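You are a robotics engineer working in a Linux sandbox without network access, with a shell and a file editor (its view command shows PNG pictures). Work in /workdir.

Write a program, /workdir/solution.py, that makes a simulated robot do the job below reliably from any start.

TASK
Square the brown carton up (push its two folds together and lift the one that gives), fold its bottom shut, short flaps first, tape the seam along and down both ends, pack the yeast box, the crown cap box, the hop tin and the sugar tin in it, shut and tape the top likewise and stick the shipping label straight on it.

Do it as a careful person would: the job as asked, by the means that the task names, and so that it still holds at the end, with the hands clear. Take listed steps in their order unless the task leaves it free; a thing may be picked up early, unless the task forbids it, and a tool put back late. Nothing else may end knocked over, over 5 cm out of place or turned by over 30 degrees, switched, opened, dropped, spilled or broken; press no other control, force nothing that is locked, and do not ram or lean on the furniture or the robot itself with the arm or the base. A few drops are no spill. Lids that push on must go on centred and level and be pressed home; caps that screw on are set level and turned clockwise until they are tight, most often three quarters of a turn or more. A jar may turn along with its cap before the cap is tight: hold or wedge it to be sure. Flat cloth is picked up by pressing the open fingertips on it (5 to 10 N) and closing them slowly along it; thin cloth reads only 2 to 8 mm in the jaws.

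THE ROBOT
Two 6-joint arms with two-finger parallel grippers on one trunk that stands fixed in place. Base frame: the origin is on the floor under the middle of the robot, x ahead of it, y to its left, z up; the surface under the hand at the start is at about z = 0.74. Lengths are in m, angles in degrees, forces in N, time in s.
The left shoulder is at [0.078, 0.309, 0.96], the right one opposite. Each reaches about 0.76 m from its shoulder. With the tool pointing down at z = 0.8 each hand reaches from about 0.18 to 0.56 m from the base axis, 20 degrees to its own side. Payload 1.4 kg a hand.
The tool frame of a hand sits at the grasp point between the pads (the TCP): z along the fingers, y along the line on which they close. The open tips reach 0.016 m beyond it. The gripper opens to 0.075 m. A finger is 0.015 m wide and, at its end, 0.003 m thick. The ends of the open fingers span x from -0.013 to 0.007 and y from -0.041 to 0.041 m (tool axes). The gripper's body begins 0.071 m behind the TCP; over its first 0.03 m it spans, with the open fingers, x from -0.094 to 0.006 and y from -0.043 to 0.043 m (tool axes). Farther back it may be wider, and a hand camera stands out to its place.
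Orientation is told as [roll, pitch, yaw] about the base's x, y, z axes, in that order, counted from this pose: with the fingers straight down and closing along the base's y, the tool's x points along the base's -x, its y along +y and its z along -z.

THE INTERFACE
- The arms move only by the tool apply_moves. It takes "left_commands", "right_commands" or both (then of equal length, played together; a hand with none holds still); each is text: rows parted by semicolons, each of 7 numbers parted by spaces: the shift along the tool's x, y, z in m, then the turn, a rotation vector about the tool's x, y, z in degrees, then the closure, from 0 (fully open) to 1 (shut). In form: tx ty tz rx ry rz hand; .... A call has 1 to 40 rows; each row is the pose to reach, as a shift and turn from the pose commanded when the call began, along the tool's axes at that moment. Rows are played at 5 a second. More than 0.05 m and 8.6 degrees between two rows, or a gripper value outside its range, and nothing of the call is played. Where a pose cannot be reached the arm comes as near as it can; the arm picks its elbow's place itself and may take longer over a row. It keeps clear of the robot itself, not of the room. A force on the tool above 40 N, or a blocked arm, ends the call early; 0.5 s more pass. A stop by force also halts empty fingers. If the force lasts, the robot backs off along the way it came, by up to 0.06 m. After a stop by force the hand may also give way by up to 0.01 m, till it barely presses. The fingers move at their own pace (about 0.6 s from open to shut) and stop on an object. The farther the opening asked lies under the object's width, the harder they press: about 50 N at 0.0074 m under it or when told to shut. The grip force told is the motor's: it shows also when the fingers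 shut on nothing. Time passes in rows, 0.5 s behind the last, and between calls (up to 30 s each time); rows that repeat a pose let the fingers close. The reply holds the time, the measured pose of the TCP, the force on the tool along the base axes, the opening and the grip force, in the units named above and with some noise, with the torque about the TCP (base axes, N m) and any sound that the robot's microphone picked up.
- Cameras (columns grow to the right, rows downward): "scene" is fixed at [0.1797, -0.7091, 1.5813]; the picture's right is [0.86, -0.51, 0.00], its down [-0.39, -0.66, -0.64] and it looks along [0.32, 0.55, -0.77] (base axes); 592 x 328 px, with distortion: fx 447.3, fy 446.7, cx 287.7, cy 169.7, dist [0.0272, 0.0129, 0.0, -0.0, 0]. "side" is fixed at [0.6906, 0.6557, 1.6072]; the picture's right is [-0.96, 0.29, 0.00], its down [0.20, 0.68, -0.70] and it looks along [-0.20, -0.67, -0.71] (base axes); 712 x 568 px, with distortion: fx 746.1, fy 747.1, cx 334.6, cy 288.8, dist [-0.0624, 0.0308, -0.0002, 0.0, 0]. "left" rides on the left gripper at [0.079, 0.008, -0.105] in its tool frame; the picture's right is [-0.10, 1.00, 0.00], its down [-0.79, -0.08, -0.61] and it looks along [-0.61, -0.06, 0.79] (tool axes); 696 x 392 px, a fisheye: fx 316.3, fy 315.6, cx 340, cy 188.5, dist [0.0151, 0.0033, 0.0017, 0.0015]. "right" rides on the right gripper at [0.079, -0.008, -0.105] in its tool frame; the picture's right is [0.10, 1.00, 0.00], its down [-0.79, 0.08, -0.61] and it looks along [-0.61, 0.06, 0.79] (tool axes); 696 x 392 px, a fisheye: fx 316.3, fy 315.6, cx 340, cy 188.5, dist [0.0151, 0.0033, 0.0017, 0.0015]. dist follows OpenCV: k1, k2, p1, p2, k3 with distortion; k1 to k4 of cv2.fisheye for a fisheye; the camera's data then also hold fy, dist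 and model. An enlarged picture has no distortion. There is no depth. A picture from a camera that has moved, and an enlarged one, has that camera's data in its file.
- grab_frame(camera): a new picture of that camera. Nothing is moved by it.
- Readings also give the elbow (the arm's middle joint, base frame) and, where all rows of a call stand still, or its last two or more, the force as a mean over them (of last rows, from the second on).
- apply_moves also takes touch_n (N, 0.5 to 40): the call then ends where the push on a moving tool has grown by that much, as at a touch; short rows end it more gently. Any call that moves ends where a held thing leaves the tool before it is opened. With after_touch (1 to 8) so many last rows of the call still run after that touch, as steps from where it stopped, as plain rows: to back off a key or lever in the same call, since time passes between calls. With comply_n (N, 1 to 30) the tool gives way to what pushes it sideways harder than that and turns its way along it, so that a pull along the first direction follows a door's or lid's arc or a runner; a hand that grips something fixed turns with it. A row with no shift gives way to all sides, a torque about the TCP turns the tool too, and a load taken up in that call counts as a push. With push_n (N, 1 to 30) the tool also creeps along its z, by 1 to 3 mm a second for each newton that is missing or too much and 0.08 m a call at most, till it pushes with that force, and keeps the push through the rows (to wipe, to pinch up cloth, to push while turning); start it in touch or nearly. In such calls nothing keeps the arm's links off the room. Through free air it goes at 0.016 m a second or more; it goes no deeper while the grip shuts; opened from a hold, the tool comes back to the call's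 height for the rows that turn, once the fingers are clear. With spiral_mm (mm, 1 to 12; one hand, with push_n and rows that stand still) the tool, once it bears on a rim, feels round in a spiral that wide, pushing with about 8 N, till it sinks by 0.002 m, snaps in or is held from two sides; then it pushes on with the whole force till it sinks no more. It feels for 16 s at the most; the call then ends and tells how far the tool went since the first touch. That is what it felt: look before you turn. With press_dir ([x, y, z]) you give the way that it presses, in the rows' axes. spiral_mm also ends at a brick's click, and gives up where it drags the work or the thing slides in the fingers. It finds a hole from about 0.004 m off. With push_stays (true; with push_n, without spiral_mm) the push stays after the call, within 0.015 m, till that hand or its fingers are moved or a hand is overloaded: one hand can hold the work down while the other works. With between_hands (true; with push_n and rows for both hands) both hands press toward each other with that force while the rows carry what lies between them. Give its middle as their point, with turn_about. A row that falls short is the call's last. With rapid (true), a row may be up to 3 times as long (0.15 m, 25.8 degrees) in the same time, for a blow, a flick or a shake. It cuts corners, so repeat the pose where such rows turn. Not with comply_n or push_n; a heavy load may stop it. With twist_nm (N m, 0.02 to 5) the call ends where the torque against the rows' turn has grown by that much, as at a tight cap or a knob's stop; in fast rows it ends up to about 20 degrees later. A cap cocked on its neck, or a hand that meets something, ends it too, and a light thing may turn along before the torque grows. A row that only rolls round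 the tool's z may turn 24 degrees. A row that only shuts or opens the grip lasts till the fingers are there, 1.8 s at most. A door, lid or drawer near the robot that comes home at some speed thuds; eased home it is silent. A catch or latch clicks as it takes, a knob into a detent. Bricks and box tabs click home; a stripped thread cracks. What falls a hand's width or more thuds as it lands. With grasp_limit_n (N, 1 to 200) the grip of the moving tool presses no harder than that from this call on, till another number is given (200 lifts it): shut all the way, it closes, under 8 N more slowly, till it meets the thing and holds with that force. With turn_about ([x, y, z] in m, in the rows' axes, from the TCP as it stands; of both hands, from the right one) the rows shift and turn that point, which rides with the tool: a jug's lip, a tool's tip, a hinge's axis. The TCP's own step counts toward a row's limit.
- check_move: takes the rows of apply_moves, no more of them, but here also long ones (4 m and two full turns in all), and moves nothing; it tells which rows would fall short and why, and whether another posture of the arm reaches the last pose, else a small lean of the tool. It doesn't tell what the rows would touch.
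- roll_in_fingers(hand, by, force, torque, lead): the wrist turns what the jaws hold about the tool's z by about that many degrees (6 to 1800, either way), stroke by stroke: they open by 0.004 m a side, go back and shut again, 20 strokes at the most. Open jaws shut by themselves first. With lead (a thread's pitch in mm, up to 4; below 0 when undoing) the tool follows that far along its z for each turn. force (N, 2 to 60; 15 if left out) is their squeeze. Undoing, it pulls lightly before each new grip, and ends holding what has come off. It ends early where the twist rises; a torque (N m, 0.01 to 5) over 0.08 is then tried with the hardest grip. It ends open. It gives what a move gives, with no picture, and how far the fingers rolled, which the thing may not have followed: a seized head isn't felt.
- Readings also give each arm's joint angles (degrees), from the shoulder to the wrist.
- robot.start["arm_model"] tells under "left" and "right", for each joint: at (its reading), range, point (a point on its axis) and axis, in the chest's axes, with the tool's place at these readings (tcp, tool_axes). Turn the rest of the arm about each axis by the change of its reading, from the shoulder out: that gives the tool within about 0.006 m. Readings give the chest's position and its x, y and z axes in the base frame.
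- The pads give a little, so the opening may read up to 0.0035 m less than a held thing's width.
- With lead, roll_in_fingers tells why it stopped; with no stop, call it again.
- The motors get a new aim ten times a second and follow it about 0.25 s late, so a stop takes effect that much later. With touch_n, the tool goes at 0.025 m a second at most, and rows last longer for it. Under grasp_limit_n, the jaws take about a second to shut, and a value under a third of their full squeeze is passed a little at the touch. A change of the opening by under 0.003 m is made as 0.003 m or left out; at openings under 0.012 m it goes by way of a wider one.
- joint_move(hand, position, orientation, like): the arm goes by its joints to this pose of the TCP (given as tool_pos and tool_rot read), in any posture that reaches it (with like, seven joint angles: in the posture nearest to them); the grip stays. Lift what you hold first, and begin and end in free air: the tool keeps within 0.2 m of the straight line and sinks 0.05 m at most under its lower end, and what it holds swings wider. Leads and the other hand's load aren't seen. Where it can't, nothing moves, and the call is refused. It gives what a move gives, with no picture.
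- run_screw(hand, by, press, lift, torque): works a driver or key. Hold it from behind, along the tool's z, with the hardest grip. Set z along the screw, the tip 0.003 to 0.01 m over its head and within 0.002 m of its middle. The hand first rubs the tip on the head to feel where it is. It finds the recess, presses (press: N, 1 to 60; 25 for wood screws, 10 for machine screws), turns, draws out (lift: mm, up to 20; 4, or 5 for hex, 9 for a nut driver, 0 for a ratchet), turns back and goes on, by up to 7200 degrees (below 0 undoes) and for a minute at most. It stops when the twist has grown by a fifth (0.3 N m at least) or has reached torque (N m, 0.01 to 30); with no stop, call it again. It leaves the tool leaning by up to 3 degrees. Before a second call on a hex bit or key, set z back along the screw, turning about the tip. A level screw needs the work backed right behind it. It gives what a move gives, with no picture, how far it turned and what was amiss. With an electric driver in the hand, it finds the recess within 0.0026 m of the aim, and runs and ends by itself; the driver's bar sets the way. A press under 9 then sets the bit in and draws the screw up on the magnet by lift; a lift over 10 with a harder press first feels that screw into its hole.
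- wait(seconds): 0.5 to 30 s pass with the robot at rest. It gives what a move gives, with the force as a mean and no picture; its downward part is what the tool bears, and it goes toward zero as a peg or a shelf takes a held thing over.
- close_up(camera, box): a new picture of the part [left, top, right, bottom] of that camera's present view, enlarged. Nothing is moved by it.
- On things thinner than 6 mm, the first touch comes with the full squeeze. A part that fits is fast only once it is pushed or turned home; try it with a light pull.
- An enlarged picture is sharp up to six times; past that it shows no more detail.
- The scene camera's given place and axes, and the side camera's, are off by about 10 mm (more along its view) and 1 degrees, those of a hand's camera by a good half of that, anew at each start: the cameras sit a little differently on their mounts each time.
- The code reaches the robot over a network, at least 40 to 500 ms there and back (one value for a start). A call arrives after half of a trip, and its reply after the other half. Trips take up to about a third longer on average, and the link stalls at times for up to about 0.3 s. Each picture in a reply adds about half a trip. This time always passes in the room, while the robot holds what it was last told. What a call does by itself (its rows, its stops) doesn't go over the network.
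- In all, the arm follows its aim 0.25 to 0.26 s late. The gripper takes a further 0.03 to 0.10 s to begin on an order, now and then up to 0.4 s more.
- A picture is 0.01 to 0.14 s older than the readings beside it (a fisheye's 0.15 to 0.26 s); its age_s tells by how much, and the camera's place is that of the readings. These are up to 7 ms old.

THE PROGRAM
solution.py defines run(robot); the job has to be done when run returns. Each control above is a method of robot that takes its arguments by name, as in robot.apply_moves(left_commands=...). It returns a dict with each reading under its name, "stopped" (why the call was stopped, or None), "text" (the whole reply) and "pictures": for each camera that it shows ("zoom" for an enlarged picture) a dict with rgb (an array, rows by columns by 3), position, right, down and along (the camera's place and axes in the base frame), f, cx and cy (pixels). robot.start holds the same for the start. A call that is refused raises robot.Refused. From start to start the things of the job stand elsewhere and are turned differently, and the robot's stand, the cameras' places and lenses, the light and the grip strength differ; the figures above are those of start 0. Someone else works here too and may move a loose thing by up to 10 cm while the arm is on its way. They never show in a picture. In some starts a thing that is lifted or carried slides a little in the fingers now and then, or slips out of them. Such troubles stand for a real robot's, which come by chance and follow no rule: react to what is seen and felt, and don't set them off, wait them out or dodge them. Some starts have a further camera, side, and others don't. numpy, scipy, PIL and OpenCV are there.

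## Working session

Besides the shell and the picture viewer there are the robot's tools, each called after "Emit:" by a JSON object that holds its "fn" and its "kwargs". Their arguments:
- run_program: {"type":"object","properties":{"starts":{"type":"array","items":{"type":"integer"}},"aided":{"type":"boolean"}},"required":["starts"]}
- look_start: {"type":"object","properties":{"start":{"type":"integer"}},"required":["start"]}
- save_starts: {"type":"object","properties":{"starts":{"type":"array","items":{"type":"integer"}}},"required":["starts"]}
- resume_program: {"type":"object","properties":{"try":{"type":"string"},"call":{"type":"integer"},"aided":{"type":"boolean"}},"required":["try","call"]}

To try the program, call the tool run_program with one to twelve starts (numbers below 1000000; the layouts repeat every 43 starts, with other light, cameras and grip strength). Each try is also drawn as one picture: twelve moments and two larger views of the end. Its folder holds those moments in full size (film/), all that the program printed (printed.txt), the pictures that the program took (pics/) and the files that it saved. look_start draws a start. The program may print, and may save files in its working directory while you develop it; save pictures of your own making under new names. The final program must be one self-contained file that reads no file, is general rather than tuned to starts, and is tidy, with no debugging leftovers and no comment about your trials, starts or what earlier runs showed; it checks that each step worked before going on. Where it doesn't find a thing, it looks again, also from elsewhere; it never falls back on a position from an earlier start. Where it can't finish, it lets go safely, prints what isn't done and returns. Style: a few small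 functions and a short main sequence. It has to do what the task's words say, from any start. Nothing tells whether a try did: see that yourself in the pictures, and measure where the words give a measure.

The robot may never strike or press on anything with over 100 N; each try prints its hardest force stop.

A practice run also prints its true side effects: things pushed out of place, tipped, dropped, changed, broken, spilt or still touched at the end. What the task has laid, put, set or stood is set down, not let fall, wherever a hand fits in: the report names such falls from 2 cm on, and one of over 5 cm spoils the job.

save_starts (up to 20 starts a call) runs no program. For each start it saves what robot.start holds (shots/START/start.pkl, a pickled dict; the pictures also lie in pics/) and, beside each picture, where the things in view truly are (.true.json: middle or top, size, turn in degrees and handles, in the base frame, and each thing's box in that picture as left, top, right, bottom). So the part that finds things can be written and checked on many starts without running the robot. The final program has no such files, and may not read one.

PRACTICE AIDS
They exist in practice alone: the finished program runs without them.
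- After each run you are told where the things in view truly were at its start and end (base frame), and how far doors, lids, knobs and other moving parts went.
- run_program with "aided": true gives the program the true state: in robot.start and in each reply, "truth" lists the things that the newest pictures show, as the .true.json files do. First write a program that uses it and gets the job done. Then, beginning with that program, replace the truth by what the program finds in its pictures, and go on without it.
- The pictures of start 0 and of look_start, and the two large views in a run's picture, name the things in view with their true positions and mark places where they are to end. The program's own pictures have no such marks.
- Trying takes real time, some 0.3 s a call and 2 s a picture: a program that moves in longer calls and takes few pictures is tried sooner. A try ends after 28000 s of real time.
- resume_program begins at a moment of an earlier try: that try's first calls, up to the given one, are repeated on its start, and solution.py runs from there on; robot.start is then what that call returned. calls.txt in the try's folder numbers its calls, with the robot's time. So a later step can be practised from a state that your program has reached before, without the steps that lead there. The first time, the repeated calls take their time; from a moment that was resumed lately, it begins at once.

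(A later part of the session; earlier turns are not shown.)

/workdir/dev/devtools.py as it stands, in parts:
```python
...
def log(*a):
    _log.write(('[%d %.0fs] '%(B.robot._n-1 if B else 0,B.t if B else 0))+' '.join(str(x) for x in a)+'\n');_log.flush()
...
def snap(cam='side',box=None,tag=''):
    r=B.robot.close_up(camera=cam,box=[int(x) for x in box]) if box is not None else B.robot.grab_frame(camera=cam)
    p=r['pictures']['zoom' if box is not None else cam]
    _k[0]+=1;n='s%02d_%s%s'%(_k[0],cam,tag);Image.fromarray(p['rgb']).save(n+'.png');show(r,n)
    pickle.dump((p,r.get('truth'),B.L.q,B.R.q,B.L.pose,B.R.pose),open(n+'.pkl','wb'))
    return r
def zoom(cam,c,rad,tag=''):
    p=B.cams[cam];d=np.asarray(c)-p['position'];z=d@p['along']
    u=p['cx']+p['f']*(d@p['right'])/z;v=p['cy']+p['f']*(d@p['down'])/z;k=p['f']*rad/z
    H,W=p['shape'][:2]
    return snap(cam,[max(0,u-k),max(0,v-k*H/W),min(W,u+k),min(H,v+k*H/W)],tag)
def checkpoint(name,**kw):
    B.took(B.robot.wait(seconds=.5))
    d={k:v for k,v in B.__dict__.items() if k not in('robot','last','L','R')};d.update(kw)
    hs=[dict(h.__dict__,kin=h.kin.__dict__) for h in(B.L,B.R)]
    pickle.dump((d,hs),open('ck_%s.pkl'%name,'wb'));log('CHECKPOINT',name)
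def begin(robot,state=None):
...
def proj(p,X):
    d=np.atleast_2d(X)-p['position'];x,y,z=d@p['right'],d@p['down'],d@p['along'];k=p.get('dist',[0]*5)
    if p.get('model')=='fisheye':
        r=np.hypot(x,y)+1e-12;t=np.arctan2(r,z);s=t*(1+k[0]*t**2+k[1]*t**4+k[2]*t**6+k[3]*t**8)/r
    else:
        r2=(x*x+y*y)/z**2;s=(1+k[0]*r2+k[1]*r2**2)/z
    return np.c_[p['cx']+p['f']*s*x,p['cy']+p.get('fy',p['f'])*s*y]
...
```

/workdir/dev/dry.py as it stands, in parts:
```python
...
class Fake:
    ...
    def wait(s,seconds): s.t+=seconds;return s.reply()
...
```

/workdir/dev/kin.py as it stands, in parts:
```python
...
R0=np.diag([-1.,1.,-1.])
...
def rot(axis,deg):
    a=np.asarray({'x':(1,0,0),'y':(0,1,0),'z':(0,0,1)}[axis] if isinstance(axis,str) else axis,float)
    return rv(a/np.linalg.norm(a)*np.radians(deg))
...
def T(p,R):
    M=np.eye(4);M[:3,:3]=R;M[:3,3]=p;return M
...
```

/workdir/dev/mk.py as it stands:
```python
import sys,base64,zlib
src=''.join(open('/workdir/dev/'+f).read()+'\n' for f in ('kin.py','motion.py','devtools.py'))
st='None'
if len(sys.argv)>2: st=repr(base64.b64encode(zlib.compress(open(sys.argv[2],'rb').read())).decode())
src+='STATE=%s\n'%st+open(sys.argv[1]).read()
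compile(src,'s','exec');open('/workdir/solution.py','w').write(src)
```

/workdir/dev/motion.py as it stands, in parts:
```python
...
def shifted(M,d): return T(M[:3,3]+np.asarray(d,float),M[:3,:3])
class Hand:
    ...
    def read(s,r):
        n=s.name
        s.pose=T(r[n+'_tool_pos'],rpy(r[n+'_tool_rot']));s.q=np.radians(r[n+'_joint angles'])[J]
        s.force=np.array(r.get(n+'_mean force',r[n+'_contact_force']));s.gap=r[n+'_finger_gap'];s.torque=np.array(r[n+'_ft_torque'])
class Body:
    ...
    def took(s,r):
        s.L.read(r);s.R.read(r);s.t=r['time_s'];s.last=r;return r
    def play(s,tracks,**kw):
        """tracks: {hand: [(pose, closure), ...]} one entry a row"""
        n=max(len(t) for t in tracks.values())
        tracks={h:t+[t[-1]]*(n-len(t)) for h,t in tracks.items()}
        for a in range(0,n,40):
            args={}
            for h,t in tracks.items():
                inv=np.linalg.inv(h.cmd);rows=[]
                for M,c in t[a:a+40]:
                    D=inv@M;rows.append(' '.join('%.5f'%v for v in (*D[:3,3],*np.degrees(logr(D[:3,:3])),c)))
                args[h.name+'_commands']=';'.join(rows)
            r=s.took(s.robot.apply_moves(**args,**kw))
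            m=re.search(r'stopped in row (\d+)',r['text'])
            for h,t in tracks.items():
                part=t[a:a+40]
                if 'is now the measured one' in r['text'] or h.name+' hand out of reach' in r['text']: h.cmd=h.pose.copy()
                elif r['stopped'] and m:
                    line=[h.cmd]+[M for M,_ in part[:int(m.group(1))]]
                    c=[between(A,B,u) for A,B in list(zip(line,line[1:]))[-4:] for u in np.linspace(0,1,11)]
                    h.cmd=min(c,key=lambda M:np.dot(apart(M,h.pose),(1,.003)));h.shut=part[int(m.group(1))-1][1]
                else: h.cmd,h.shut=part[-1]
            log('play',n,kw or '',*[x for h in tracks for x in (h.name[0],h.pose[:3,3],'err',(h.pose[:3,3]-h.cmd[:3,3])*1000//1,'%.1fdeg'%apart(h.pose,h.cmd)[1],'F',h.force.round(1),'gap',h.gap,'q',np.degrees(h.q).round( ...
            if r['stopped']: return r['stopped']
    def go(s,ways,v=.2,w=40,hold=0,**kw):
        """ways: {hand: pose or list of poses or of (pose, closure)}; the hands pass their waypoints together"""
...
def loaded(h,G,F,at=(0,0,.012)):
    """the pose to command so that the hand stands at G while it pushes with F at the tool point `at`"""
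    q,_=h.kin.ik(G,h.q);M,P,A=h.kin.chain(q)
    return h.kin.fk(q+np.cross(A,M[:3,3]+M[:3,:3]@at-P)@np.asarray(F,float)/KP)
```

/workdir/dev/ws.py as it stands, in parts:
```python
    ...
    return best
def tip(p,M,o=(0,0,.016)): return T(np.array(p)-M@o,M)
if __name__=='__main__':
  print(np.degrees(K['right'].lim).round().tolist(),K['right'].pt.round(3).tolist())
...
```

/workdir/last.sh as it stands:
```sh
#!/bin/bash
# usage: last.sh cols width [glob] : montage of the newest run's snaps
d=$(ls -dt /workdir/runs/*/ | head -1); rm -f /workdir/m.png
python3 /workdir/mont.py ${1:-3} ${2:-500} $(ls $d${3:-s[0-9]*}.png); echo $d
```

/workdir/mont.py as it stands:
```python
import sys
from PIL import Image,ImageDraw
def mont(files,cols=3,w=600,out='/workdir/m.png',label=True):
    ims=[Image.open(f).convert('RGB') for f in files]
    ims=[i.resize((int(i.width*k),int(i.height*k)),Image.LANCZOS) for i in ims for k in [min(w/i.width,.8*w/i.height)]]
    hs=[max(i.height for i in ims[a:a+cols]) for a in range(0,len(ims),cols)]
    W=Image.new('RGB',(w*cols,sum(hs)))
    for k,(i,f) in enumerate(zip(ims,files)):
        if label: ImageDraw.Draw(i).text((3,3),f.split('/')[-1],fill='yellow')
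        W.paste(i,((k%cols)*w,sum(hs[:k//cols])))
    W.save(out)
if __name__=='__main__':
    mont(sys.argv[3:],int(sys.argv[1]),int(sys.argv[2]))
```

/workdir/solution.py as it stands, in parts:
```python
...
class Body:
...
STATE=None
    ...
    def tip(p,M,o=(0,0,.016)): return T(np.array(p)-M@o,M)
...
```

View /workdir/m.png

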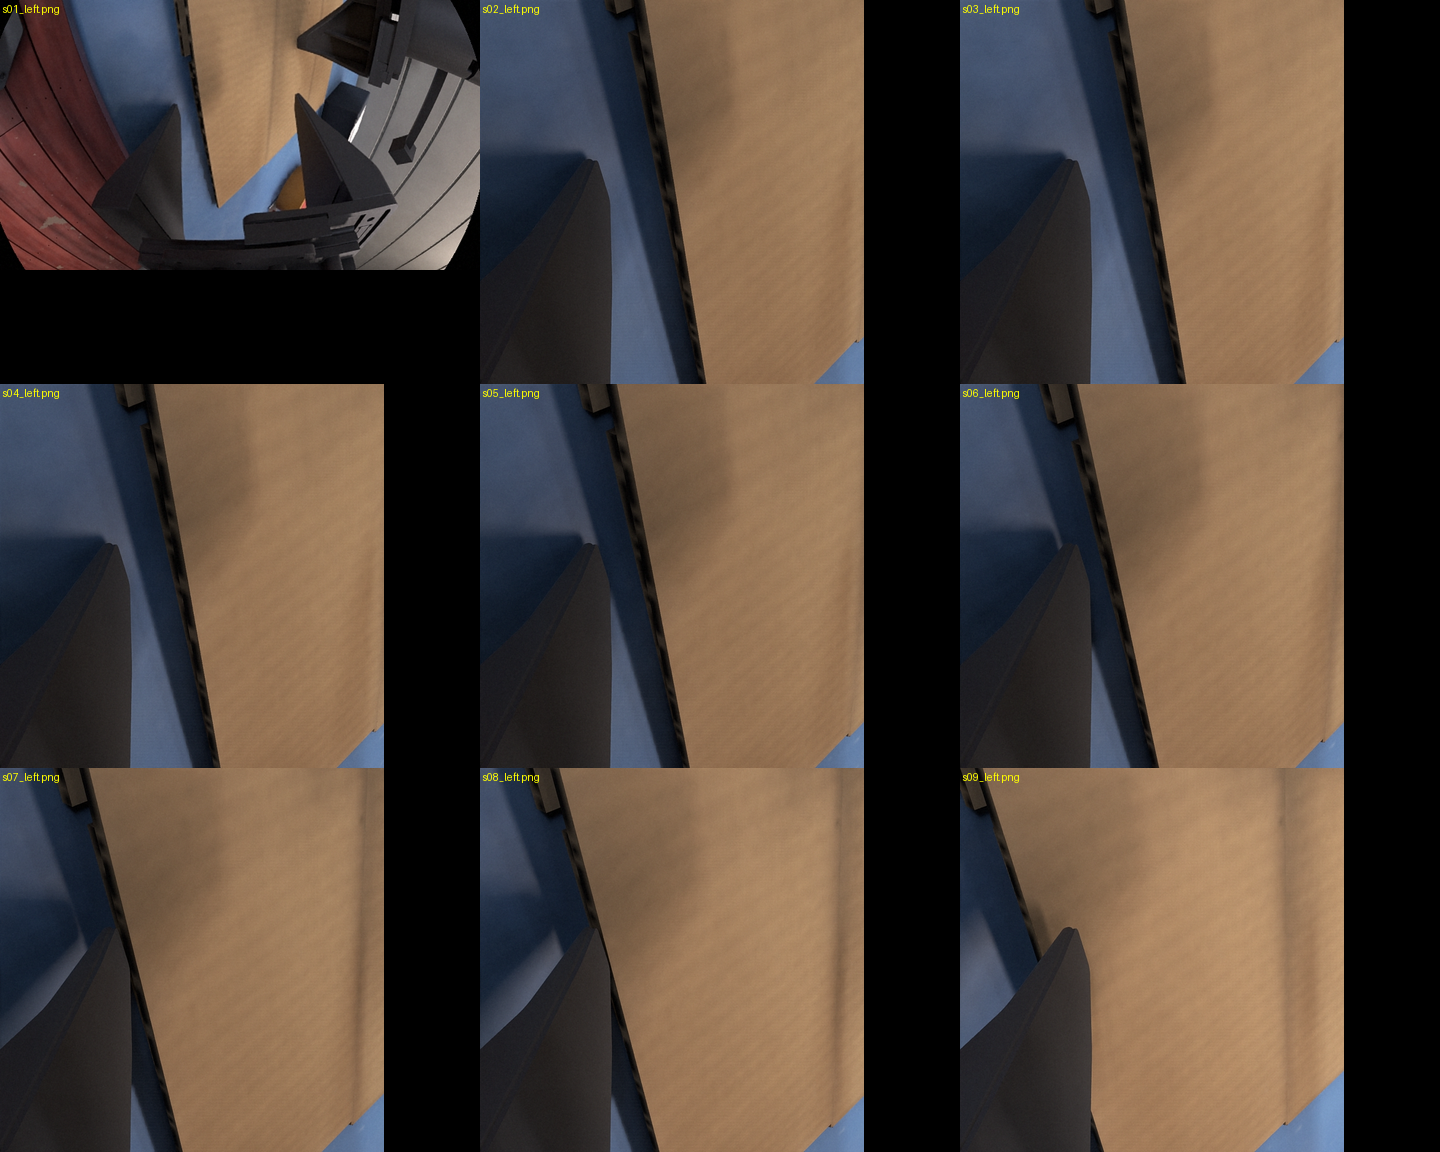

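```bash
cd /workdir/dev; python3 - <<'E'
s=open('motion.py').read()
s=s.replace("in r['text']: h.cmd=h.pose.copy()","in r['text']: h.cmd=h.pose.copy();h.shut=part[int(m.group(1))-1 if m else -1][1]")
open('motion.py','w').write(s)
open('devtools.py','a').write('''def tip(p,M,o=(0,0,.016)): return T(np.array(p)-M@o,M)
''')
E
cat > e3.py <<'E'
def run(robot):
    B=begin(robot,STATE);L,R=B.L,B.R
    def Mr(el,yaw=90): return rot('z',yaw)@rot('y',el-90)@rot('z',90)@R0
    o=(0,.040,.016);yc=-.315
    xh=.4295;ML=rot('z',-48)@rot('y',-35)@R0
    B.go({R:(tip((.36,yc-.03,.83),Mr(38),o),0),L:(tip((.455,-.135,.84),ML),1)})
    B.go({R:tip((.36,yc-.03,.74),Mr(38),o)},v=.1)
    B.go({R:tip((.36,yc+.018,.74),Mr(38),o)},v=.04,hold=1)
    snap('right')
    B.go({L:loaded(L,tip((.455,-.135,.752),ML),(0,0,-18))},v=.1)
    checkpoint('c')
    def arc(a,r=.07): return tip((xh-r*np.cos(np.radians(a)),yc+.018,.742+r*np.sin(np.radians(a))),rot('y',a/2)@Mr(38),o)
    a0=0
    for a1 in(20,40,60,80):
        B.go({R:[arc(a) for a in np.arange(a0+5,a1+1,5)]},v=.05,hold=1);snap('right')
        a0=a1
    for a1 in(50,20):
        B.go({R:[arc(a) for a in np.arange(a0-5,a1-1,-5)]},v=.05,hold=1);snap('right')
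        a0=a1
    B.took(robot.wait(seconds=5));zoom('side',(.45,-.15,.8),.2)
    checkpoint('d')
E
python3 mk.py e3.py; python3 dry.py 5
```

```text
call 1 right SHORT 0.3677458056100863 23 23 [ -28.   15.  120.   76.   46. -118.] [ 0.36  -0.333  0.871]
call 2 right SHORT 0.36776000638398454 2 5 [ -28.   19.  124.   68.   46. -118.] [ 0.36  -0.333  0.835]
call 3 right SHORT 0.36230674390468864 1 7 [ -27.   28.  128.   54.   45. -118.] [ 0.36  -0.325  0.781]
call 7 right SHORT 0.3273906323969458 1 5 [ -20.   25.  131.   49.   43. -118.] [ 0.362 -0.285  0.789]
call 9 right SHORT 0.3111535378426805 1 5 [ -18.   28.  119.   65.   45. -118.] [ 0.375 -0.285  0.812]
call 11 right SHORT 0.2952735309495961 1 5 [ -16.   35.  103.   80.   46. -118.] [ 0.396 -0.285  0.83 ]
call 13 right SHORT 0.2660959785277108 1 5 [ -16.   47.   84.   88.   44. -118.] [ 0.422 -0.285  0.84 ]
call 15 right SHORT 0.2914714178980885 6 7 [ -16.   37.   98.   84.   46. -118.] [ 0.402 -0.285  0.833]
call 17 right SHORT 0.31522529682865114 6 7 [ -18.   27.  122.   61.   44. -118.] [ 0.371 -0.285  0.807]
dry ok: 21 calls, 29 s
```

```bash
cd /workdir/dev; sed -i "s/rot('z',90)@R0/rot('z',-90)@R0/; s/o=(0,.040/o=(0,-.040/; s/rot('y',a\/2)/rot('y',a\/3)/" e3.py; python3 mk.py e3.py; python3 dry.py 5
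```

```text
call 13 right SHORT 0.12476644583081883 5 5 [-14.  80.  27.  88.  46. -17.] [ 0.436 -0.285  0.848]
call 15 right SHORT 0.06704242353598736 1 7 [-14.  72.  45.  88.  46. -18.] [ 0.429 -0.285  0.847]
dry ok: 21 calls, 28 s
```

Emit:
{"fn": "run_program", "kwargs": {"starts": [5], "aided": true}}

```text
start 5: the program ran to its end; ended at 32 s after 21 calls; force stops 0; side effects: kit carton back bottom is still touched; picture: runs/019_start5/film.png
truly, at the start (base frame, m): brown carton middle [0.48, -0.025, 0.742], turned -90.0 degrees; yeast box middle [0.635, 0.355, 0.755], turned -146.0 degrees; brown carton inside top [0.435, -0.025, 0.828], turned -90.0 degrees; crown cap box middle [0.475, 0.292, 0.76], turned 67.0 degrees; hop tin middle [0.674, 0.058, 0.76], turned -66.0 degrees; sugar tin middle [0.636, 0.208, 0.759], turned 87.0 degrees; shipping label middle [0.665, -0.38, 0.815], turned -90.0 degrees; brown carton back bottom flap middle [0.386, -0.195, 0.752], turned to 0.0 degrees (shut 90.0, open 0.0); brown carton front bottom flap middle [0.386, -0.025, 0.742], turned to 0.0 degrees (shut 90.0, open 0.0); brown carton left bottom flap middle [0.39, 0.01, 0.749], turned to 0.0 degrees (shut 90.0, open 0.0); brown carton right bottom flap middle [0.39, -0.23, 0.745], turned to -0.0 degrees (shut 90.0, open 0.0); brown carton back wall middle [0.48, -0.195, 0.752], turned to 178.0 degrees (shut 90.0, open 0.0); brown carton left wall middle [0.48, 0.01, 0.749], turned to 2.0 degrees (shut 90.0, open 0.0); brown carton right wall middle [0.48, -0.23, 0.745], turned to 2.0 degrees (shut 90.0, open 0.0); brown carton back top flap middle [0.574, -0.195, 0.752], turned to 0.0 degrees (shut 90.0, open 0.0); brown carton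 front top flap middle [0.574, -0.025, 0.742], turned to 0.0 degrees (shut 90.0, open 0.0)
truly, at the end (base frame, m): brown carton middle [0.484, -0.028, 0.742], turned -89.0 degrees; yeast box middle [0.635, 0.355, 0.755], turned -146.0 degrees; brown carton inside top [0.439, -0.028, 0.828], turned -89.0 degrees; crown cap box middle [0.475, 0.292, 0.76], turned 67.0 degrees; hop tin middle [0.674, 0.058, 0.76], turned -66.0 degrees; sugar tin middle [0.636, 0.208, 0.759], turned 87.0 degrees; shipping label middle [0.665, -0.38, 0.815], turned -90.0 degrees; brown carton right bottom flap middle [0.396, -0.234, 0.745], turned to 0.0 degrees (shut 90.0, open 0.0); brown carton front bottom flap middle [0.39, -0.029, 0.742], turned to 0.1 degrees (shut 90.0, open 0.0); brown carton back bottom flap middle [0.392, -0.199, 0.751], turned to 0.4 degrees (shut 90.0, open 0.0); brown carton left bottom flap middle [0.393, 0.006, 0.748], turned to 0.0 degrees (shut 90.0, open 0.0); brown carton back wall middle [0.485, -0.198, 0.751], turned to 178.0 degrees (shut 90.0, open 0.0); brown carton left wall middle [0.483, 0.007, 0.749], turned to 2.0 degrees (shut 90.0, open 0.0); brown carton front top flap middle [0.577, -0.027, 0.742], turned to -0.0 degrees (shut 90.0, open 0.0); brown carton back top flap middle [0.579, -0.197, 0.752], turned to 0.0 degrees (shut 90.0, open 0.0); brown carton left top flap middle [0.573, 0.008, 0.749], turned to 0.0 degrees (shut 90.0, open 0.0)
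truly, parts that move: brown carton back bottom flap turns from 90 (shut) to 0 (open) degrees: 0 at the start, 0 to 0.4 on the way, 0.4 at the end; brown carton front bottom flap turns from 90 (shut) to 0 (open) degrees: 0 at the start, 0 to 0.1 on the way, 0.1 at the end; brown carton left bottom flap turns from 90 (shut) to 0 (open) degrees: 0 at the start, 0 to 0 on the way, 0 at the end; brown carton right bottom flap turns from 90 (shut) to 0 (open) degrees: -0 at the start, -0 to -0 on the way, 0 at the end; brown carton back wall turns from 90 (shut) to 0 (open) degrees: 178 at the start, 178 to 178 on the way, 178 at the end; brown carton left wall turns from 90 (shut) to 0 (open) degrees: 2 at the start, 2 to 2 on the way, 2 at the end; brown carton right wall turns from 90 (shut) to 0 (open) degrees: 2 at the start, 2 to 2 on the way, 2 at the end; brown carton back top flap turns from 90 (shut) to 0 (open) degrees: 0 at the start, 0 to 0 on the way, 0 at the end
```

```bash
cd /workdir; cut -c1-250 runs/019_start5/log.txt; ./last.sh 4 420
```

```text
[1 4s] play 18  r [ 0.359 -0.332  0.872] err [-2.  0.  0.] 0.6deg F [-1.9  2.2 -0.6] gap 0.075 q [-25  41  91  77  45 -38] l [ 0.449 -0.127  0.854] err [-1.  0.  0.] 0.3deg F [-7.1  8.5 -1.4] gap 0.0 q [48 52 63 30 90  0]
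[2 6s] play 5  r [ 0.36  -0.334  0.787] err [ 0. -1.  5.] 0.4deg F [ 0.8 -0.5  6. ] gap 0.0748 q [-25  52  93  64  45 -38]
[3 8s] play 7  r [ 0.368 -0.297  0.787] err [  7. -13.   5.] 2.5deg F [ 1.  -4.8  5.1] gap 0.075 q [-20  47 101  52  43 -29]
[4 8s]    s01_right brown carton [0.48, -0.025, 0.742] y-90.0 t0; bw 178.0; lw 2.0; rw 2.0
[5 11s] play 11  l [ 0.416 -0.093  0.764] err [ 32. -37.  94.] 9.9deg F [-3.5  4.  28.6] gap 0.0 q [48 57 70 29 90  0]
[6 13s] CHECKPOINT c
[7 14s] play 5  r [ 0.37  -0.296  0.789] err [  1. -11. -19.] 4.6deg F [-1.4 -1.4 -3.8] gap 0.075 q [-18  50  94  59  46 -28]
[8 14s]    s02_right brown carton [0.481, -0.026, 0.742] y-90.0 t0; bw 178.0; lw 2.0; rw 2.0
[9 16s] play 5  r [ 0.383 -0.288  0.826] err [-3. -4. -2.] 1.6deg F [-1.4 -1.2 -0.4] gap 0.075 q [-16  54  82  75  46 -23]
[10 16s]    s03_right brown carton [0.482, -0.027, 0.742] y-89.0 t0; bw 178.0; lw 2.0; rw 2.0
[11 18s] play 5  r [ 0.409 -0.286  0.842] err [-1. -2.  0.] 0.6deg F [-2.6  0.6  0. ] gap 0.075 q [-15  61  66  87  45 -21]
[12 18s]    s04_right brown carton [0.483, -0.027, 0.742] y-89.0 t0; bw 178.0; lw 2.0; rw 2.0
[13 20s] play 5  r [ 0.409 -0.285  0.842] err [0. 0. 0.] 0.0deg F [-2.   1.5  0.9] gap 0.075 q [-15  61  66  87  45 -20] right hand out of reach, approached as far as the arm can: row 1 (row 1: joint 4 at its end (1 is at the shoulder); short by 0.00
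[14 20s]    s05_right brown carton [0.483, -0.027, 0.742] y-89.0 t0; bw 178.0; lw 2.0; rw 2.0
[15 21s] play 9  r [ 0.41  -0.285  0.843] err [0. 0. 0.] 0.0deg F [-2.5 -0.1  0.5] gap 0.075 q [-15  61  66  87  45 -20] right hand out of reach, approached as far as the arm can: row 1 (row 1: joint 4 at its end (1 is at the shoulder); short by 0.00
[16 21s]    s06_right brown carton [0.483, -0.027, 0.742] y-89.0 t0; bw 178.0; lw 2.0; rw 2.0
[17 24s] play 9  r [ 0.367 -0.283  0.805] err [-2.  1. -3.] 1.4deg F [ 1.4 -1.3 -0.6] gap 0.075 q [-17  50  93  64  44 -26]
[18 24s]    s07_right brown carton [0.483, -0.027, 0.742] y-89.0 t0; bw 178.0; lw 2.0; rw 2.0
[20 30s]    s08_side brown carton [0.484, -0.028, 0.742] y-89.0 t0; bw 178.0; lw 2.0; rw 2.0
[21 32s] CHECKPOINT d
/workdir/runs/019_start5/
```

View /workdir/m.png

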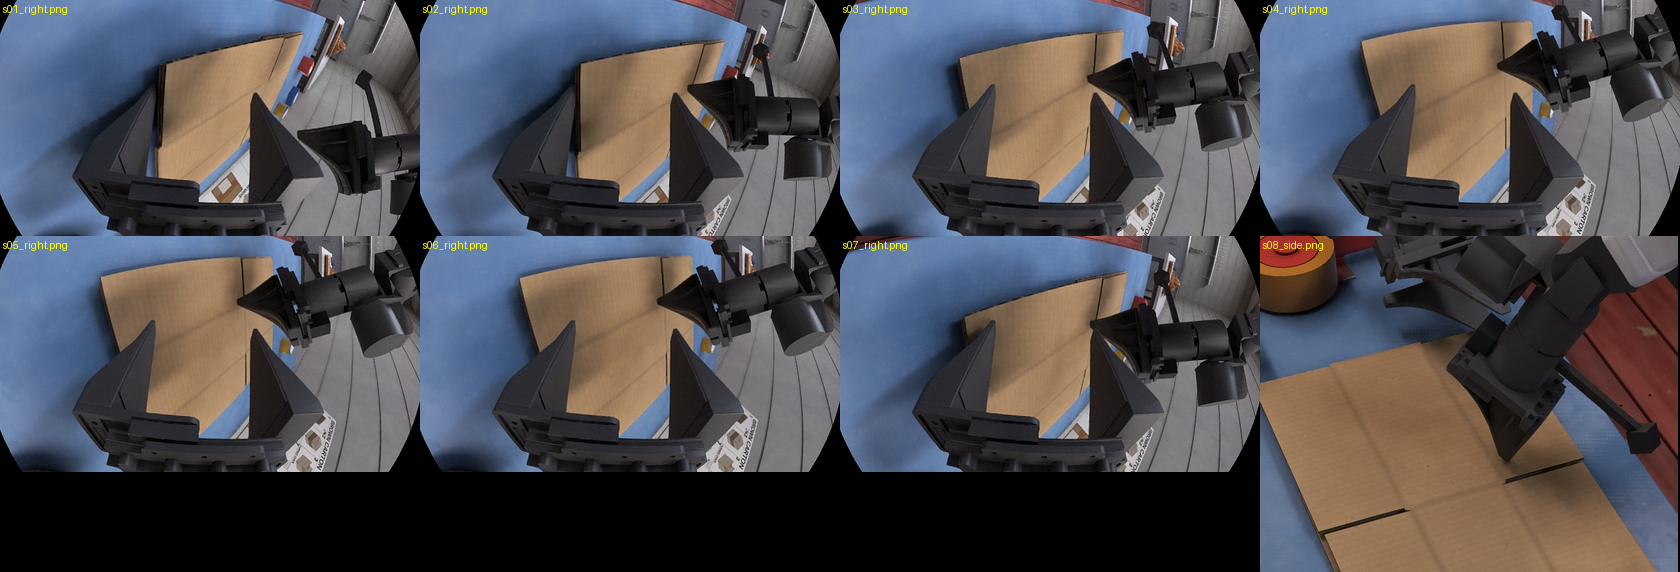

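```bash
cd /workdir/dev; cat >> devtools.py <<'E'
def where(h,o=(0,0,.016)): return h.pose[:3,3]+h.pose[:3,:3]@o
E
cat > e3.py <<'E'
def run(robot):
    B=begin(robot,STATE);L,R=B.L,B.R
    def Ml(el,yaw=0): return rot('z',yaw)@rot('y',el-90)@rot('z',-90)@R0
    o=(0,-.022,.016);el=55
    y=-.165;xh=.4295;MR=rot('z',90)@R0
    B.go({L:[(tip((.32,.1,.86),Ml(el),o),.5),(tip((.32,y,.79),Ml(el),o),.5)],R:(tip((.5,y,.8),MR),1)})
    B.go({L:tip((.325,y,.732),Ml(el),o),R:tip((.5,y,.742),MR)},v=.06,hold=1)
    z=where(L,o)[2]+.001;log('z',z)
    B.go({L:tip((.33,y,z),Ml(el),o),R:loaded(R,R.pose,(0,0,-16))},v=.1)
    B.go({L:loaded(L,tip((.347,y,z),Ml(el),o),(5,0,0))},v=.03,hold=1)
    checkpoint('c')
    p=snap('left')['pictures']['left'];u,v=proj(p,where(L,o))[0]
    box=[u-100,v-80,u+140,v+80];snap('left',box)
    x0=where(L,o)[0];log('x0',x0)
    def arc(a,f):
        c,s=np.cos(np.radians(a)),np.sin(np.radians(a))
        return loaded(L,tip((x0+.088*(1-c),y,z+.088*s),Ml(el),o),5*np.array((c,0,-s))+f*np.array((s,0,c)))
    a0=0
    for a1 in(5,10,20,40,60,80):
        B.go({L:[arc(a,2) for a in np.arange(a0+5,a1+1,5)]},v=.04,hold=1);snap('left',box);a0=a1
    checkpoint('d')
    B.go({L:shifted(L.pose,(-.06,0,.02))},v=.1);zoom('side',(.45,-.15,.8),.2)
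E
python3 mk.py e3.py; python3 dry.py 5
```

```text
dry ok: 22 calls, 22 s
```

Emit:
{"fn": "run_program", "kwargs": {"starts": [5], "aided": true}}

```text
start 5: the program ran to its end; ended at 25 s after 22 calls; force stops 0; side effects: kit carton back is still touched; kit carton back bottom is still touched; picture: runs/020_start5/film.png
truly, at the start (base frame, m): brown carton middle [0.48, -0.025, 0.742], turned -90.0 degrees; yeast box middle [0.635, 0.355, 0.755], turned -146.0 degrees; brown carton inside top [0.435, -0.025, 0.828], turned -90.0 degrees; crown cap box middle [0.475, 0.292, 0.76], turned 67.0 degrees; hop tin middle [0.674, 0.058, 0.76], turned -66.0 degrees; sugar tin middle [0.636, 0.208, 0.759], turned 87.0 degrees; shipping label middle [0.665, -0.38, 0.815], turned -90.0 degrees; brown carton back bottom flap middle [0.386, -0.195, 0.752], turned to 0.0 degrees (shut 90.0, open 0.0); brown carton front bottom flap middle [0.386, -0.025, 0.742], turned to 0.0 degrees (shut 90.0, open 0.0); brown carton left bottom flap middle [0.39, 0.01, 0.749], turned to 0.0 degrees (shut 90.0, open 0.0); brown carton right bottom flap middle [0.39, -0.23, 0.745], turned to -0.0 degrees (shut 90.0, open 0.0); brown carton back wall middle [0.48, -0.195, 0.752], turned to 178.0 degrees (shut 90.0, open 0.0); brown carton left wall middle [0.48, 0.01, 0.749], turned to 2.0 degrees (shut 90.0, open 0.0); brown carton right wall middle [0.48, -0.23, 0.745], turned to 2.0 degrees (shut 90.0, open 0.0); brown carton back top flap middle [0.574, -0.195, 0.752], turned to 0.0 degrees (shut 90.0, open 0.0); brown carton front top flap middle [0.574, -0.025, 0.742], turned to 0.0 degrees (shut 90.0, open 0.0)
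truly, at the end (base frame, m): brown carton middle [0.48, -0.025, 0.746], turned -90.0 degrees; yeast box middle [0.635, 0.355, 0.755], turned -146.0 degrees; brown carton inside top [0.435, -0.028, 0.833], turned -90.0 degrees; crown cap box middle [0.475, 0.292, 0.76], turned 67.0 degrees; hop tin middle [0.674, 0.058, 0.76], turned -66.0 degrees; sugar tin middle [0.636, 0.208, 0.759], turned 87.0 degrees; shipping label middle [0.665, -0.38, 0.815], turned -90.0 degrees; brown carton back wall middle [0.48, -0.195, 0.75], turned to 178.0 degrees (shut 90.0, open 0.0); brown carton back bottom flap middle [0.386, -0.195, 0.75], turned to 0.0 degrees (shut 90.0, open 0.0); brown carton right bottom flap middle [0.39, -0.23, 0.742], turned to -0.0 degrees (shut 90.0, open 0.0); brown carton right wall middle [0.48, -0.23, 0.742], turned to 2.0 degrees (shut 90.0, open 0.0); brown carton back top flap middle [0.574, -0.195, 0.75], turned to 0.0 degrees (shut 90.0, open 0.0); brown carton front bottom flap middle [0.386, -0.025, 0.746], turned to -0.0 degrees (shut 90.0, open 0.0); brown carton front top flap middle [0.574, -0.025, 0.746], turned to 0.0 degrees (shut 90.0, open 0.0); brown carton left wall middle [0.48, 0.01, 0.754], turned to 2.0 degrees (shut 90.0, open 0.0); brown carton left top flap middle [0.57, 0.01, 0.754], turned to 0.0 degrees (shut 90.0, open 0.0)
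truly, parts that move: brown carton back bottom flap turns from 90 (shut) to 0 (open) degrees: 0 at the start, 0 to 0.1 on the way, 0 at the end; brown carton front bottom flap turns from 90 (shut) to 0 (open) degrees: 0 at the start, 0 to 0 on the way, -0 at the end; brown carton left bottom flap turns from 90 (shut) to 0 (open) degrees: 0 at the start, 0 to 0 on the way, 0 at the end; brown carton right bottom flap turns from 90 (shut) to 0 (open) degrees: -0 at the start, -0 to -0 on the way, -0 at the end; brown carton back wall turns from 90 (shut) to 0 (open) degrees: 178 at the start, 178 to 178 on the way, 178 at the end; brown carton left wall turns from 90 (shut) to 0 (open) degrees: 2 at the start, 2 to 2 on the way, 2 at the end; brown carton right wall turns from 90 (shut) to 0 (open) degrees: 2 at the start, 2 to 2 on the way, 2 at the end; brown carton back top flap turns from 90 (shut) to 0 (open) degrees: 0 at the start, 0 to 0 on the way, 0 at the end
```

```bash
cd /workdir; cut -c1-250 runs/020_start5/log.txt; ./last.sh 5 320
```

```text
[1 4s] play 19  l [ 0.329 -0.125  0.827] err [0. 0. 0.] 0.0deg F [-1.5  7.9 -0.4] gap 0.0381 q [ 70  56  64  46 123 -24] r [ 0.497 -0.165  0.817] err [-3.  0.  1.] 0.2deg F [-0.8 -0.4 -0.6] gap 0.0 q [ 22  53  66  62  90 -68] left hand out of reach, 
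[2 7s] play 8  l [ 0.336 -0.161  0.765] err [1. 3. 7.] 1.0deg F [-4.5 15.6  4.8] gap 0.0378 q [ 70  76  40  52 123 -24] r [ 0.501 -0.164  0.768] err [0. 1. 9.] 0.3deg F [-1.3  0.3  5.3] gap 0.0 q [ 22  57  69  54  90 -68]
[2 7s] z 0.7404788037511647
[3 8s] play 3  l [ 0.337 -0.163  0.766] err [-2.  1.  0.] 0.7deg F [-2.3  6.8  1. ] gap 0.0381 q [ 70  76  39  52 123 -24] r [ 0.499 -0.164  0.766] err [28.  2. 46.] 6.7deg F [-5.2 -1.9 14.2] gap 0.0 q [ 22  57  69  54  90 -68]
[4 11s] play 8  l [ 0.361 -0.163  0.769] err [-18.  -3.  -7.] 2.6deg F [-2.6 -3.9  0.3] gap 0.0381 q [ 68  79  33  53 124 -26]
[5 12s] CHECKPOINT c
[6 12s]    s01_left brown carton [0.48, -0.025, 0.746] y-90.0 t2; bw 178.0; lw 2.0; rw 2.0
[7 12s]    s02_left brown carton [0.48, -0.025, 0.746] y-90.0 t2; bw 178.0; lw 2.0; rw 2.0
[7 12s] x0 0.3530417677378492
[8 14s] play 4  l [ 0.361 -0.163  0.769] err [0. 0. 0.] 0.0deg F [-3.8  1.7 -0.1] gap 0.0381 q [ 68  79  33  53 124 -26] left hand out of reach, approached as far as the arm can: row 1 (row 1: the arm would meet the other arm; short by 0.006 m and 0.
[9 14s]    s03_left brown carton [0.48, -0.025, 0.746] y-90.0 t2; bw 178.0; lw 2.0; rw 2.0
[10 15s] play 7  l [ 0.361 -0.163  0.769] err [0. 0. 0.] 0.0deg F [-5.   2.5  0.6] gap 0.0381 q [ 68  79  33  53 124 -26] left hand out of reach, approached as far as the arm can: row 1 (row 1: the arm would meet the other arm; short by 0.007 m and 1
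[11 15s]    s04_left brown carton [0.48, -0.025, 0.746] y-90.0 t2; bw 178.0; lw 2.0; rw 2.0
[12 17s] play 8  l [ 0.361 -0.163  0.769] err [0. 0. 0.] 0.0deg F [-4.6  1.3  0.6] gap 0.0381 q [ 68  79  33  53 124 -26] left hand out of reach, approached as far as the arm can: row 1 (row 1: the arm would meet the other arm; short by 0.007 m and 1
[13 17s]    s05_left brown carton [0.48, -0.025, 0.746] y-90.0 t2; bw 178.0; lw 2.0; rw 2.0
[14 18s] play 11  l [ 0.361 -0.163  0.769] err [0. 0. 0.] 0.0deg F [-3.9  1.3 -0.2] gap 0.0381 q [ 68  79  33  53 124 -26] left hand out of reach, approached as far as the arm can: row 1 (row 1: the arm would meet the other arm; short by 0.008 m and 
[15 18s]    s06_left brown carton [0.48, -0.025, 0.746] y-90.0 t2; bw 178.0; lw 2.0; rw 2.0
[16 20s] play 13  l [ 0.361 -0.163  0.769] err [0. 0. 0.] 0.0deg F [-5.3  1.6 -1.2] gap 0.0381 q [ 68  79  33  53 124 -26] left hand out of reach, approached as far as the arm can: row 1 (row 1: the arm would meet the other arm; short by 0.008 m and 
[17 20s]    s07_left brown carton [0.48, -0.025, 0.746] y-90.0 t2; bw 178.0; lw 2.0; rw 2.0
[18 22s] play 15  l [ 0.362 -0.163  0.769] err [0. 0. 0.] 0.0deg F [-3.9  1.7 -0.8] gap 0.0381 q [ 68  79  33  53 124 -26] left hand out of reach, approached as far as the arm can: row 1 (row 1: the arm would meet the other arm; short by 0.008 m and 
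[19 22s]    s08_left brown carton [0.48, -0.025, 0.746] y-90.0 t2; bw 178.0; lw 2.0; rw 2.0
[20 23s] CHECKPOINT d
[21 24s] play 4  l [ 0.362 -0.163  0.769] err [0. 0. 0.] 0.0deg F [-4.3  1.4  0.5] gap 0.0381 q [ 68  79  33  53 123 -26] left hand out of reach, approached as far as the arm can: row 1 (row 1: the arm would meet the other arm; short by 0.016 m and 0
[22 24s]    s09_side brown carton [0.48, -0.025, 0.746] y-90.0 t2; bw 178.0; lw 2.0; rw 2.0
/workdir/runs/020_start5/
```

View /workdir/m.png

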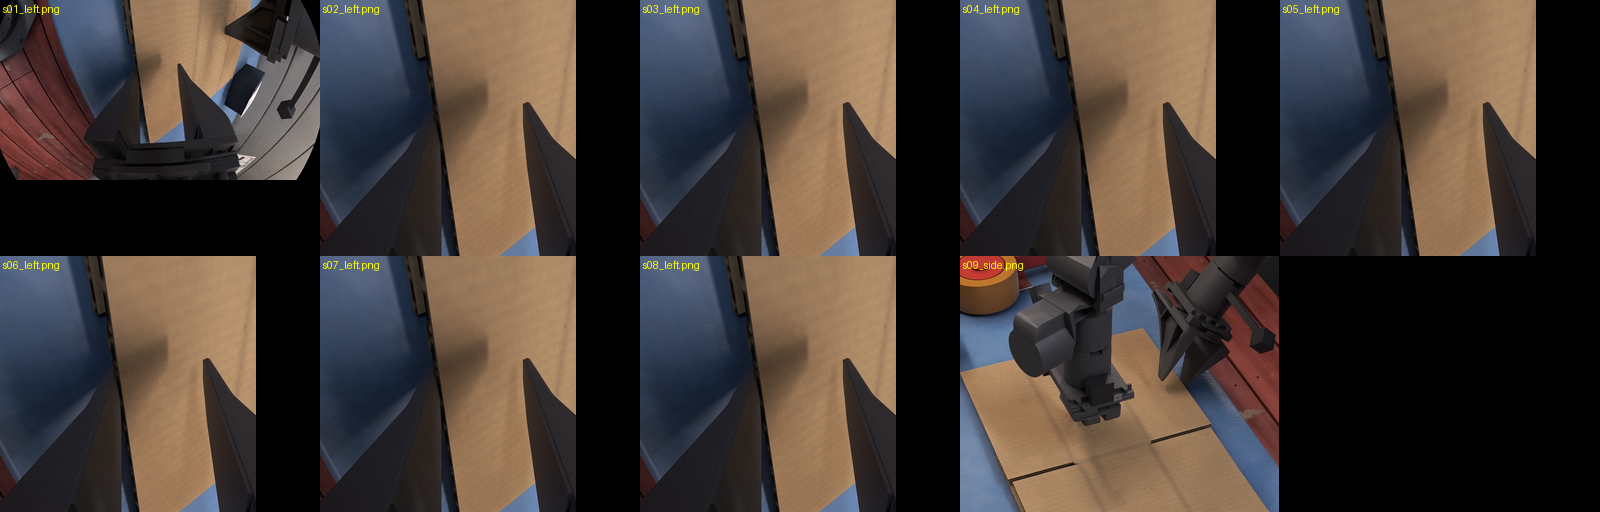

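```bash
cd /workdir/dev; cat > e3.py <<'E'
def run(robot):
    B=begin(robot,STATE);L,R=B.L,B.R
    def Mr(el,yaw=0): return rot('z',yaw)@rot('y',el-90)@rot('z',90)@R0
    o=(0,.022,.016);el=55
    y=-.165;xh=.4295;ML=rot('z',-50)@rot('y',-40)@R0
    B.go({R:(tip((.32,y,.79),Mr(el),o),.5),L:(tip((.48,-.135,.8),ML),1)})
    B.go({R:tip((.325,y,.732),Mr(el),o),L:tip((.48,-.135,.738),ML)},v=.06,hold=1)
    z=where(R,o)[2]+.001;log('z',z)
    B.go({R:tip((.33,y,z),Mr(el),o),L:loaded(L,L.pose,(0,0,-13))},v=.1)
    B.go({R:loaded(R,tip((.347,y,z),Mr(el),o),(5,0,0))},v=.03,hold=1)
    checkpoint('c')
    p=snap('right')['pictures']['right'];u,v=proj(p,where(R,o))[0]
    box=[u-140,v-80,u+100,v+80];snap('right',box)
    x0=where(R,o)[0];log('x0',x0)
    def arc(a,f):
        c,s=np.cos(np.radians(a)),np.sin(np.radians(a))
        return loaded(R,tip((x0+.088*(1-c),y,z+.088*s),Mr(el),o),5*np.array((c,0,-s))+f*np.array((s,0,c)))
    a0=0
    for a1 in(5,10,20,40,60,80):
        B.go({R:[arc(a,2) for a in np.arange(a0+5,a1+1,5)]},v=.04,hold=1);snap('right',box);a0=a1
    checkpoint('d')
    B.go({R:shifted(R.pose,(-.06,0,.02))},v=.1);zoom('side',(.45,-.15,.8),.2)
E
python3 mk.py e3.py; python3 dry.py 5
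```

```text
dry ok: 22 calls, 22 s
```

Emit:
{"fn": "run_program", "kwargs": {"starts": [5], "aided": true}}

```text
start 5: the program ran to its end; ended at 26 s after 22 calls; force stops 0; side effects: none; picture: runs/021_start5/film.png
truly, at the start (base frame, m): brown carton middle [0.48, -0.025, 0.742], turned -90.0 degrees; yeast box middle [0.635, 0.355, 0.755], turned -146.0 degrees; brown carton inside top [0.435, -0.025, 0.828], turned -90.0 degrees; crown cap box middle [0.475, 0.292, 0.76], turned 67.0 degrees; hop tin middle [0.674, 0.058, 0.76], turned -66.0 degrees; sugar tin middle [0.636, 0.208, 0.759], turned 87.0 degrees; shipping label middle [0.665, -0.38, 0.815], turned -90.0 degrees; brown carton back bottom flap middle [0.386, -0.195, 0.752], turned to 0.0 degrees (shut 90.0, open 0.0); brown carton front bottom flap middle [0.386, -0.025, 0.742], turned to 0.0 degrees (shut 90.0, open 0.0); brown carton left bottom flap middle [0.39, 0.01, 0.749], turned to 0.0 degrees (shut 90.0, open 0.0); brown carton right bottom flap middle [0.39, -0.23, 0.745], turned to -0.0 degrees (shut 90.0, open 0.0); brown carton back wall middle [0.48, -0.195, 0.752], turned to 178.0 degrees (shut 90.0, open 0.0); brown carton left wall middle [0.48, 0.01, 0.749], turned to 2.0 degrees (shut 90.0, open 0.0); brown carton right wall middle [0.48, -0.23, 0.745], turned to 2.0 degrees (shut 90.0, open 0.0); brown carton back top flap middle [0.574, -0.195, 0.752], turned to 0.0 degrees (shut 90.0, open 0.0); brown carton front top flap middle [0.574, -0.025, 0.742], turned to 0.0 degrees (shut 90.0, open 0.0)
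truly, at the end (base frame, m): brown carton middle [0.508, -0.019, 0.742], turned -89.0 degrees; yeast box middle [0.635, 0.355, 0.755], turned -146.0 degrees; brown carton inside top [0.464, -0.02, 0.828], turned -89.0 degrees; crown cap box middle [0.475, 0.292, 0.76], turned 67.0 degrees; hop tin middle [0.674, 0.058, 0.76], turned -66.0 degrees; sugar tin middle [0.636, 0.208, 0.759], turned 87.0 degrees; shipping label middle [0.665, -0.38, 0.815], turned -90.0 degrees; brown carton back wall middle [0.512, -0.189, 0.752], turned to 178.0 degrees (shut 90.0, open 0.0); brown carton back bottom flap middle [0.418, -0.191, 0.752], turned to -0.9 degrees (shut 90.0, open 0.0); brown carton right wall middle [0.513, -0.224, 0.745], turned to 2.0 degrees (shut 90.0, open 0.0); brown carton right bottom flap middle [0.423, -0.226, 0.745], turned to -0.0 degrees (shut 90.0, open 0.0); brown carton front bottom flap middle [0.414, -0.021, 0.742], turned to 0.0 degrees (shut 90.0, open 0.0); brown carton back top flap middle [0.606, -0.187, 0.752], turned to 0.0 degrees (shut 90.0, open 0.0); brown carton left wall middle [0.507, 0.016, 0.749], turned to 2.0 degrees (shut 90.0, open 0.0); brown carton left bottom flap middle [0.417, 0.014, 0.749], turned to 0.0 degrees (shut 90.0, open 0.0); brown carton front top flap middle [0.602, -0.017, 0.742], turned to 0.4 degrees (shut 90.0, open 0.0)
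truly, parts that move: brown carton back bottom flap turns from 90 (shut) to 0 (open) degrees: 0 at the start, -2.6 to 0 on the way, -0.9 at the end; brown carton front bottom flap turns from 90 (shut) to 0 (open) degrees: 0 at the start, 0 to 0 on the way, 0 at the end; brown carton left bottom flap turns from 90 (shut) to 0 (open) degrees: 0 at the start, 0 to 0 on the way, 0 at the end; brown carton right bottom flap turns from 90 (shut) to 0 (open) degrees: -0 at the start, -0 to -0 on the way, -0 at the end; brown carton back wall turns from 90 (shut) to 0 (open) degrees: 178 at the start, 177.9 to 178 on the way, 178 at the end; brown carton left wall turns from 90 (shut) to 0 (open) degrees: 2 at the start, 2 to 2.1 on the way, 2 at the end; brown carton right wall turns from 90 (shut) to 0 (open) degrees: 2 at the start, 2 to 2.1 on the way, 2 at the end; brown carton back top flap turns from 90 (shut) to 0 (open) degrees: 0 at the start, 0 to 0 on the way, 0 at the end
```

```bash
cd /workdir; cut -c1-280 runs/021_start5/log.txt; ./last.sh 5 320
```

```text
[1 4s] play 18  r [ 0.328 -0.165  0.817] err [-1.  0.  1.] 0.5deg F [1.2 1.  0.7] gap 0.0381 q [ 46  10 146  -2 114 -49] l [ 0.473 -0.127  0.814] err [-1.  0.  1.] 0.2deg F [-5.   6.1  0. ] gap 0.0 q [45 55 69 16 87 -3]
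[2 6s] play 7  r [ 0.334 -0.165  0.761] err [-1.  0.  3.] 0.4deg F [-3.1 -1.   7.3] gap 0.0378 q [ 45  25 148 -19 114 -50] l [ 0.477 -0.131  0.763] err [ 3. -5. 13.] 1.1deg F [-1.   2.2  3.1] gap 0.0 q [45 61 70  8 87 -3]
[2 6s] z 0.7363750424178529
[3 8s] play 5  r [ 0.339 -0.165  0.763] err [0. 0. 0.] 0.0deg F [ 0.5 -0.6  0. ] gap 0.0381 q [ 44  25 147 -19 114 -51] l [ 0.482 -0.136  0.768] err [0. 0. 0.] 0.0deg F [ 0.8 -0.5 -0.8] gap 0.0 q [45 61 70  6 87 -3] stopped in row 5 (left hand): the arm was blocked (hand on somet
[4 11s] play 8  r [ 0.372 -0.159  0.774] err [-5. -3. -3.] 1.2deg F [-1.6 -1.2  0.2] gap 0.0381 q [ 41  26 144 -21 114 -54]
[5 12s] CHECKPOINT c
[6 12s]    s01_right bbf -1.1; brown carton [0.501, -0.02, 0.743] y-89.0 t1; bw 177.9; lw 2.1; rw 2.1
[7 12s]    s02_right bbf -1.1; brown carton [0.501, -0.02, 0.743] y-89.0 t1; bw 177.9; lw 2.1; rw 2.1
[7 12s] x0 0.36477950414679433
[8 14s] play 5  r [ 0.38  -0.159  0.777] err [0. 0. 0.] 0.0deg F [-0.7  0.7 -2.7] gap 0.0381 q [ 40  26 142 -20 113 -56] right hand out of reach, approached as far as the arm can: row 3 (row 3: the arm would meet the other arm; short by 0.007 m and 0.0 degrees)
[9 14s]    s03_right bbf -2.5; brown carton [0.508, -0.019, 0.743] y-89.0 t1; bw 178.0; lw 2.0; rw 2.0
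[10 16s] play 5  r [ 0.38  -0.159  0.777] err [0. 0. 0.] 0.0deg F [-3.  -0.4  0.4] gap 0.0381 q [ 40  26 142 -20 113 -56] right hand out of reach, approached as far as the arm can: row 1 (row 1: the arm would meet the other arm; short by 0.007 m and 1.0 degrees)
[11 16s]    s04_right bbf -2.6; brown carton [0.508, -0.019, 0.743] y-89.0 t1; bw 178.0; lw 2.0; rw 2.0
[12 18s] play 7  r [ 0.38  -0.159  0.777] err [0. 0. 0.] 0.0deg F [-1.5  0.2 -1.5] gap 0.0381 q [ 40  26 142 -20 113 -56] right hand out of reach, approached as far as the arm can: row 1 (row 1: the arm would meet the other arm; short by 0.007 m and 0.0 degrees)
[13 18s]    s05_right bbf -2.6; brown carton [0.508, -0.019, 0.743] y-89.0 t1; bw 178.0; lw 2.0; rw 2.0
[14 19s] play 10  r [ 0.38  -0.159  0.777] err [0. 0. 0.] 0.0deg F [-1.8  0.2 -1.8] gap 0.0381 q [ 40  26 142 -20 113 -56] right hand out of reach, approached as far as the arm can: row 1 (row 1: the arm would meet the other arm; short by 0.007 m and 0.0 degrees)
[15 19s]    s06_right bbf -2.6; brown carton [0.508, -0.019, 0.743] y-89.0 t1; bw 178.0; lw 2.0; rw 2.0
[16 20s] play 13  r [ 0.38  -0.159  0.777] err [0. 0. 0.] 0.0deg F [-1.6 -0.1 -2.1] gap 0.0381 q [ 40  26 142 -20 113 -56] right hand out of reach, approached as far as the arm can: row 1 (row 1: the arm would meet the other arm; short by 0.007 m and 0.0 degrees)
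[17 20s]    s07_right bbf -2.6; brown carton [0.508, -0.019, 0.743] y-89.0 t1; bw 178.0; lw 2.0; rw 2.0
[18 22s] play 15  r [ 0.38  -0.159  0.777] err [0. 0. 0.] 0.0deg F [-1.4  0.5 -2. ] gap 0.0381 q [ 40  26 142 -20 113 -56] right hand out of reach, approached as far as the arm can: row 1 (row 1: the arm would meet the other arm; short by 0.007 m and 0.0 degrees)
[19 22s]    s08_right bbf -2.6; brown carton [0.508, -0.019, 0.743] y-89.0 t1; bw 178.0; lw 2.0; rw 2.0
[20 24s] CHECKPOINT d
[21 25s] play 4  r [ 0.331 -0.155  0.803] err [10.  4.  5.] 2.0deg F [ 1.4 -1.8 -1.2] gap 0.0381 q [ 49  15 150 -16 118 -48]
[22 25s]    s09_side brown carton [0.508, -0.019, 0.742] y-89.0 t0; bw 178.0; lw 2.0; rw 2.0
/workdir/runs/021_start5/
```

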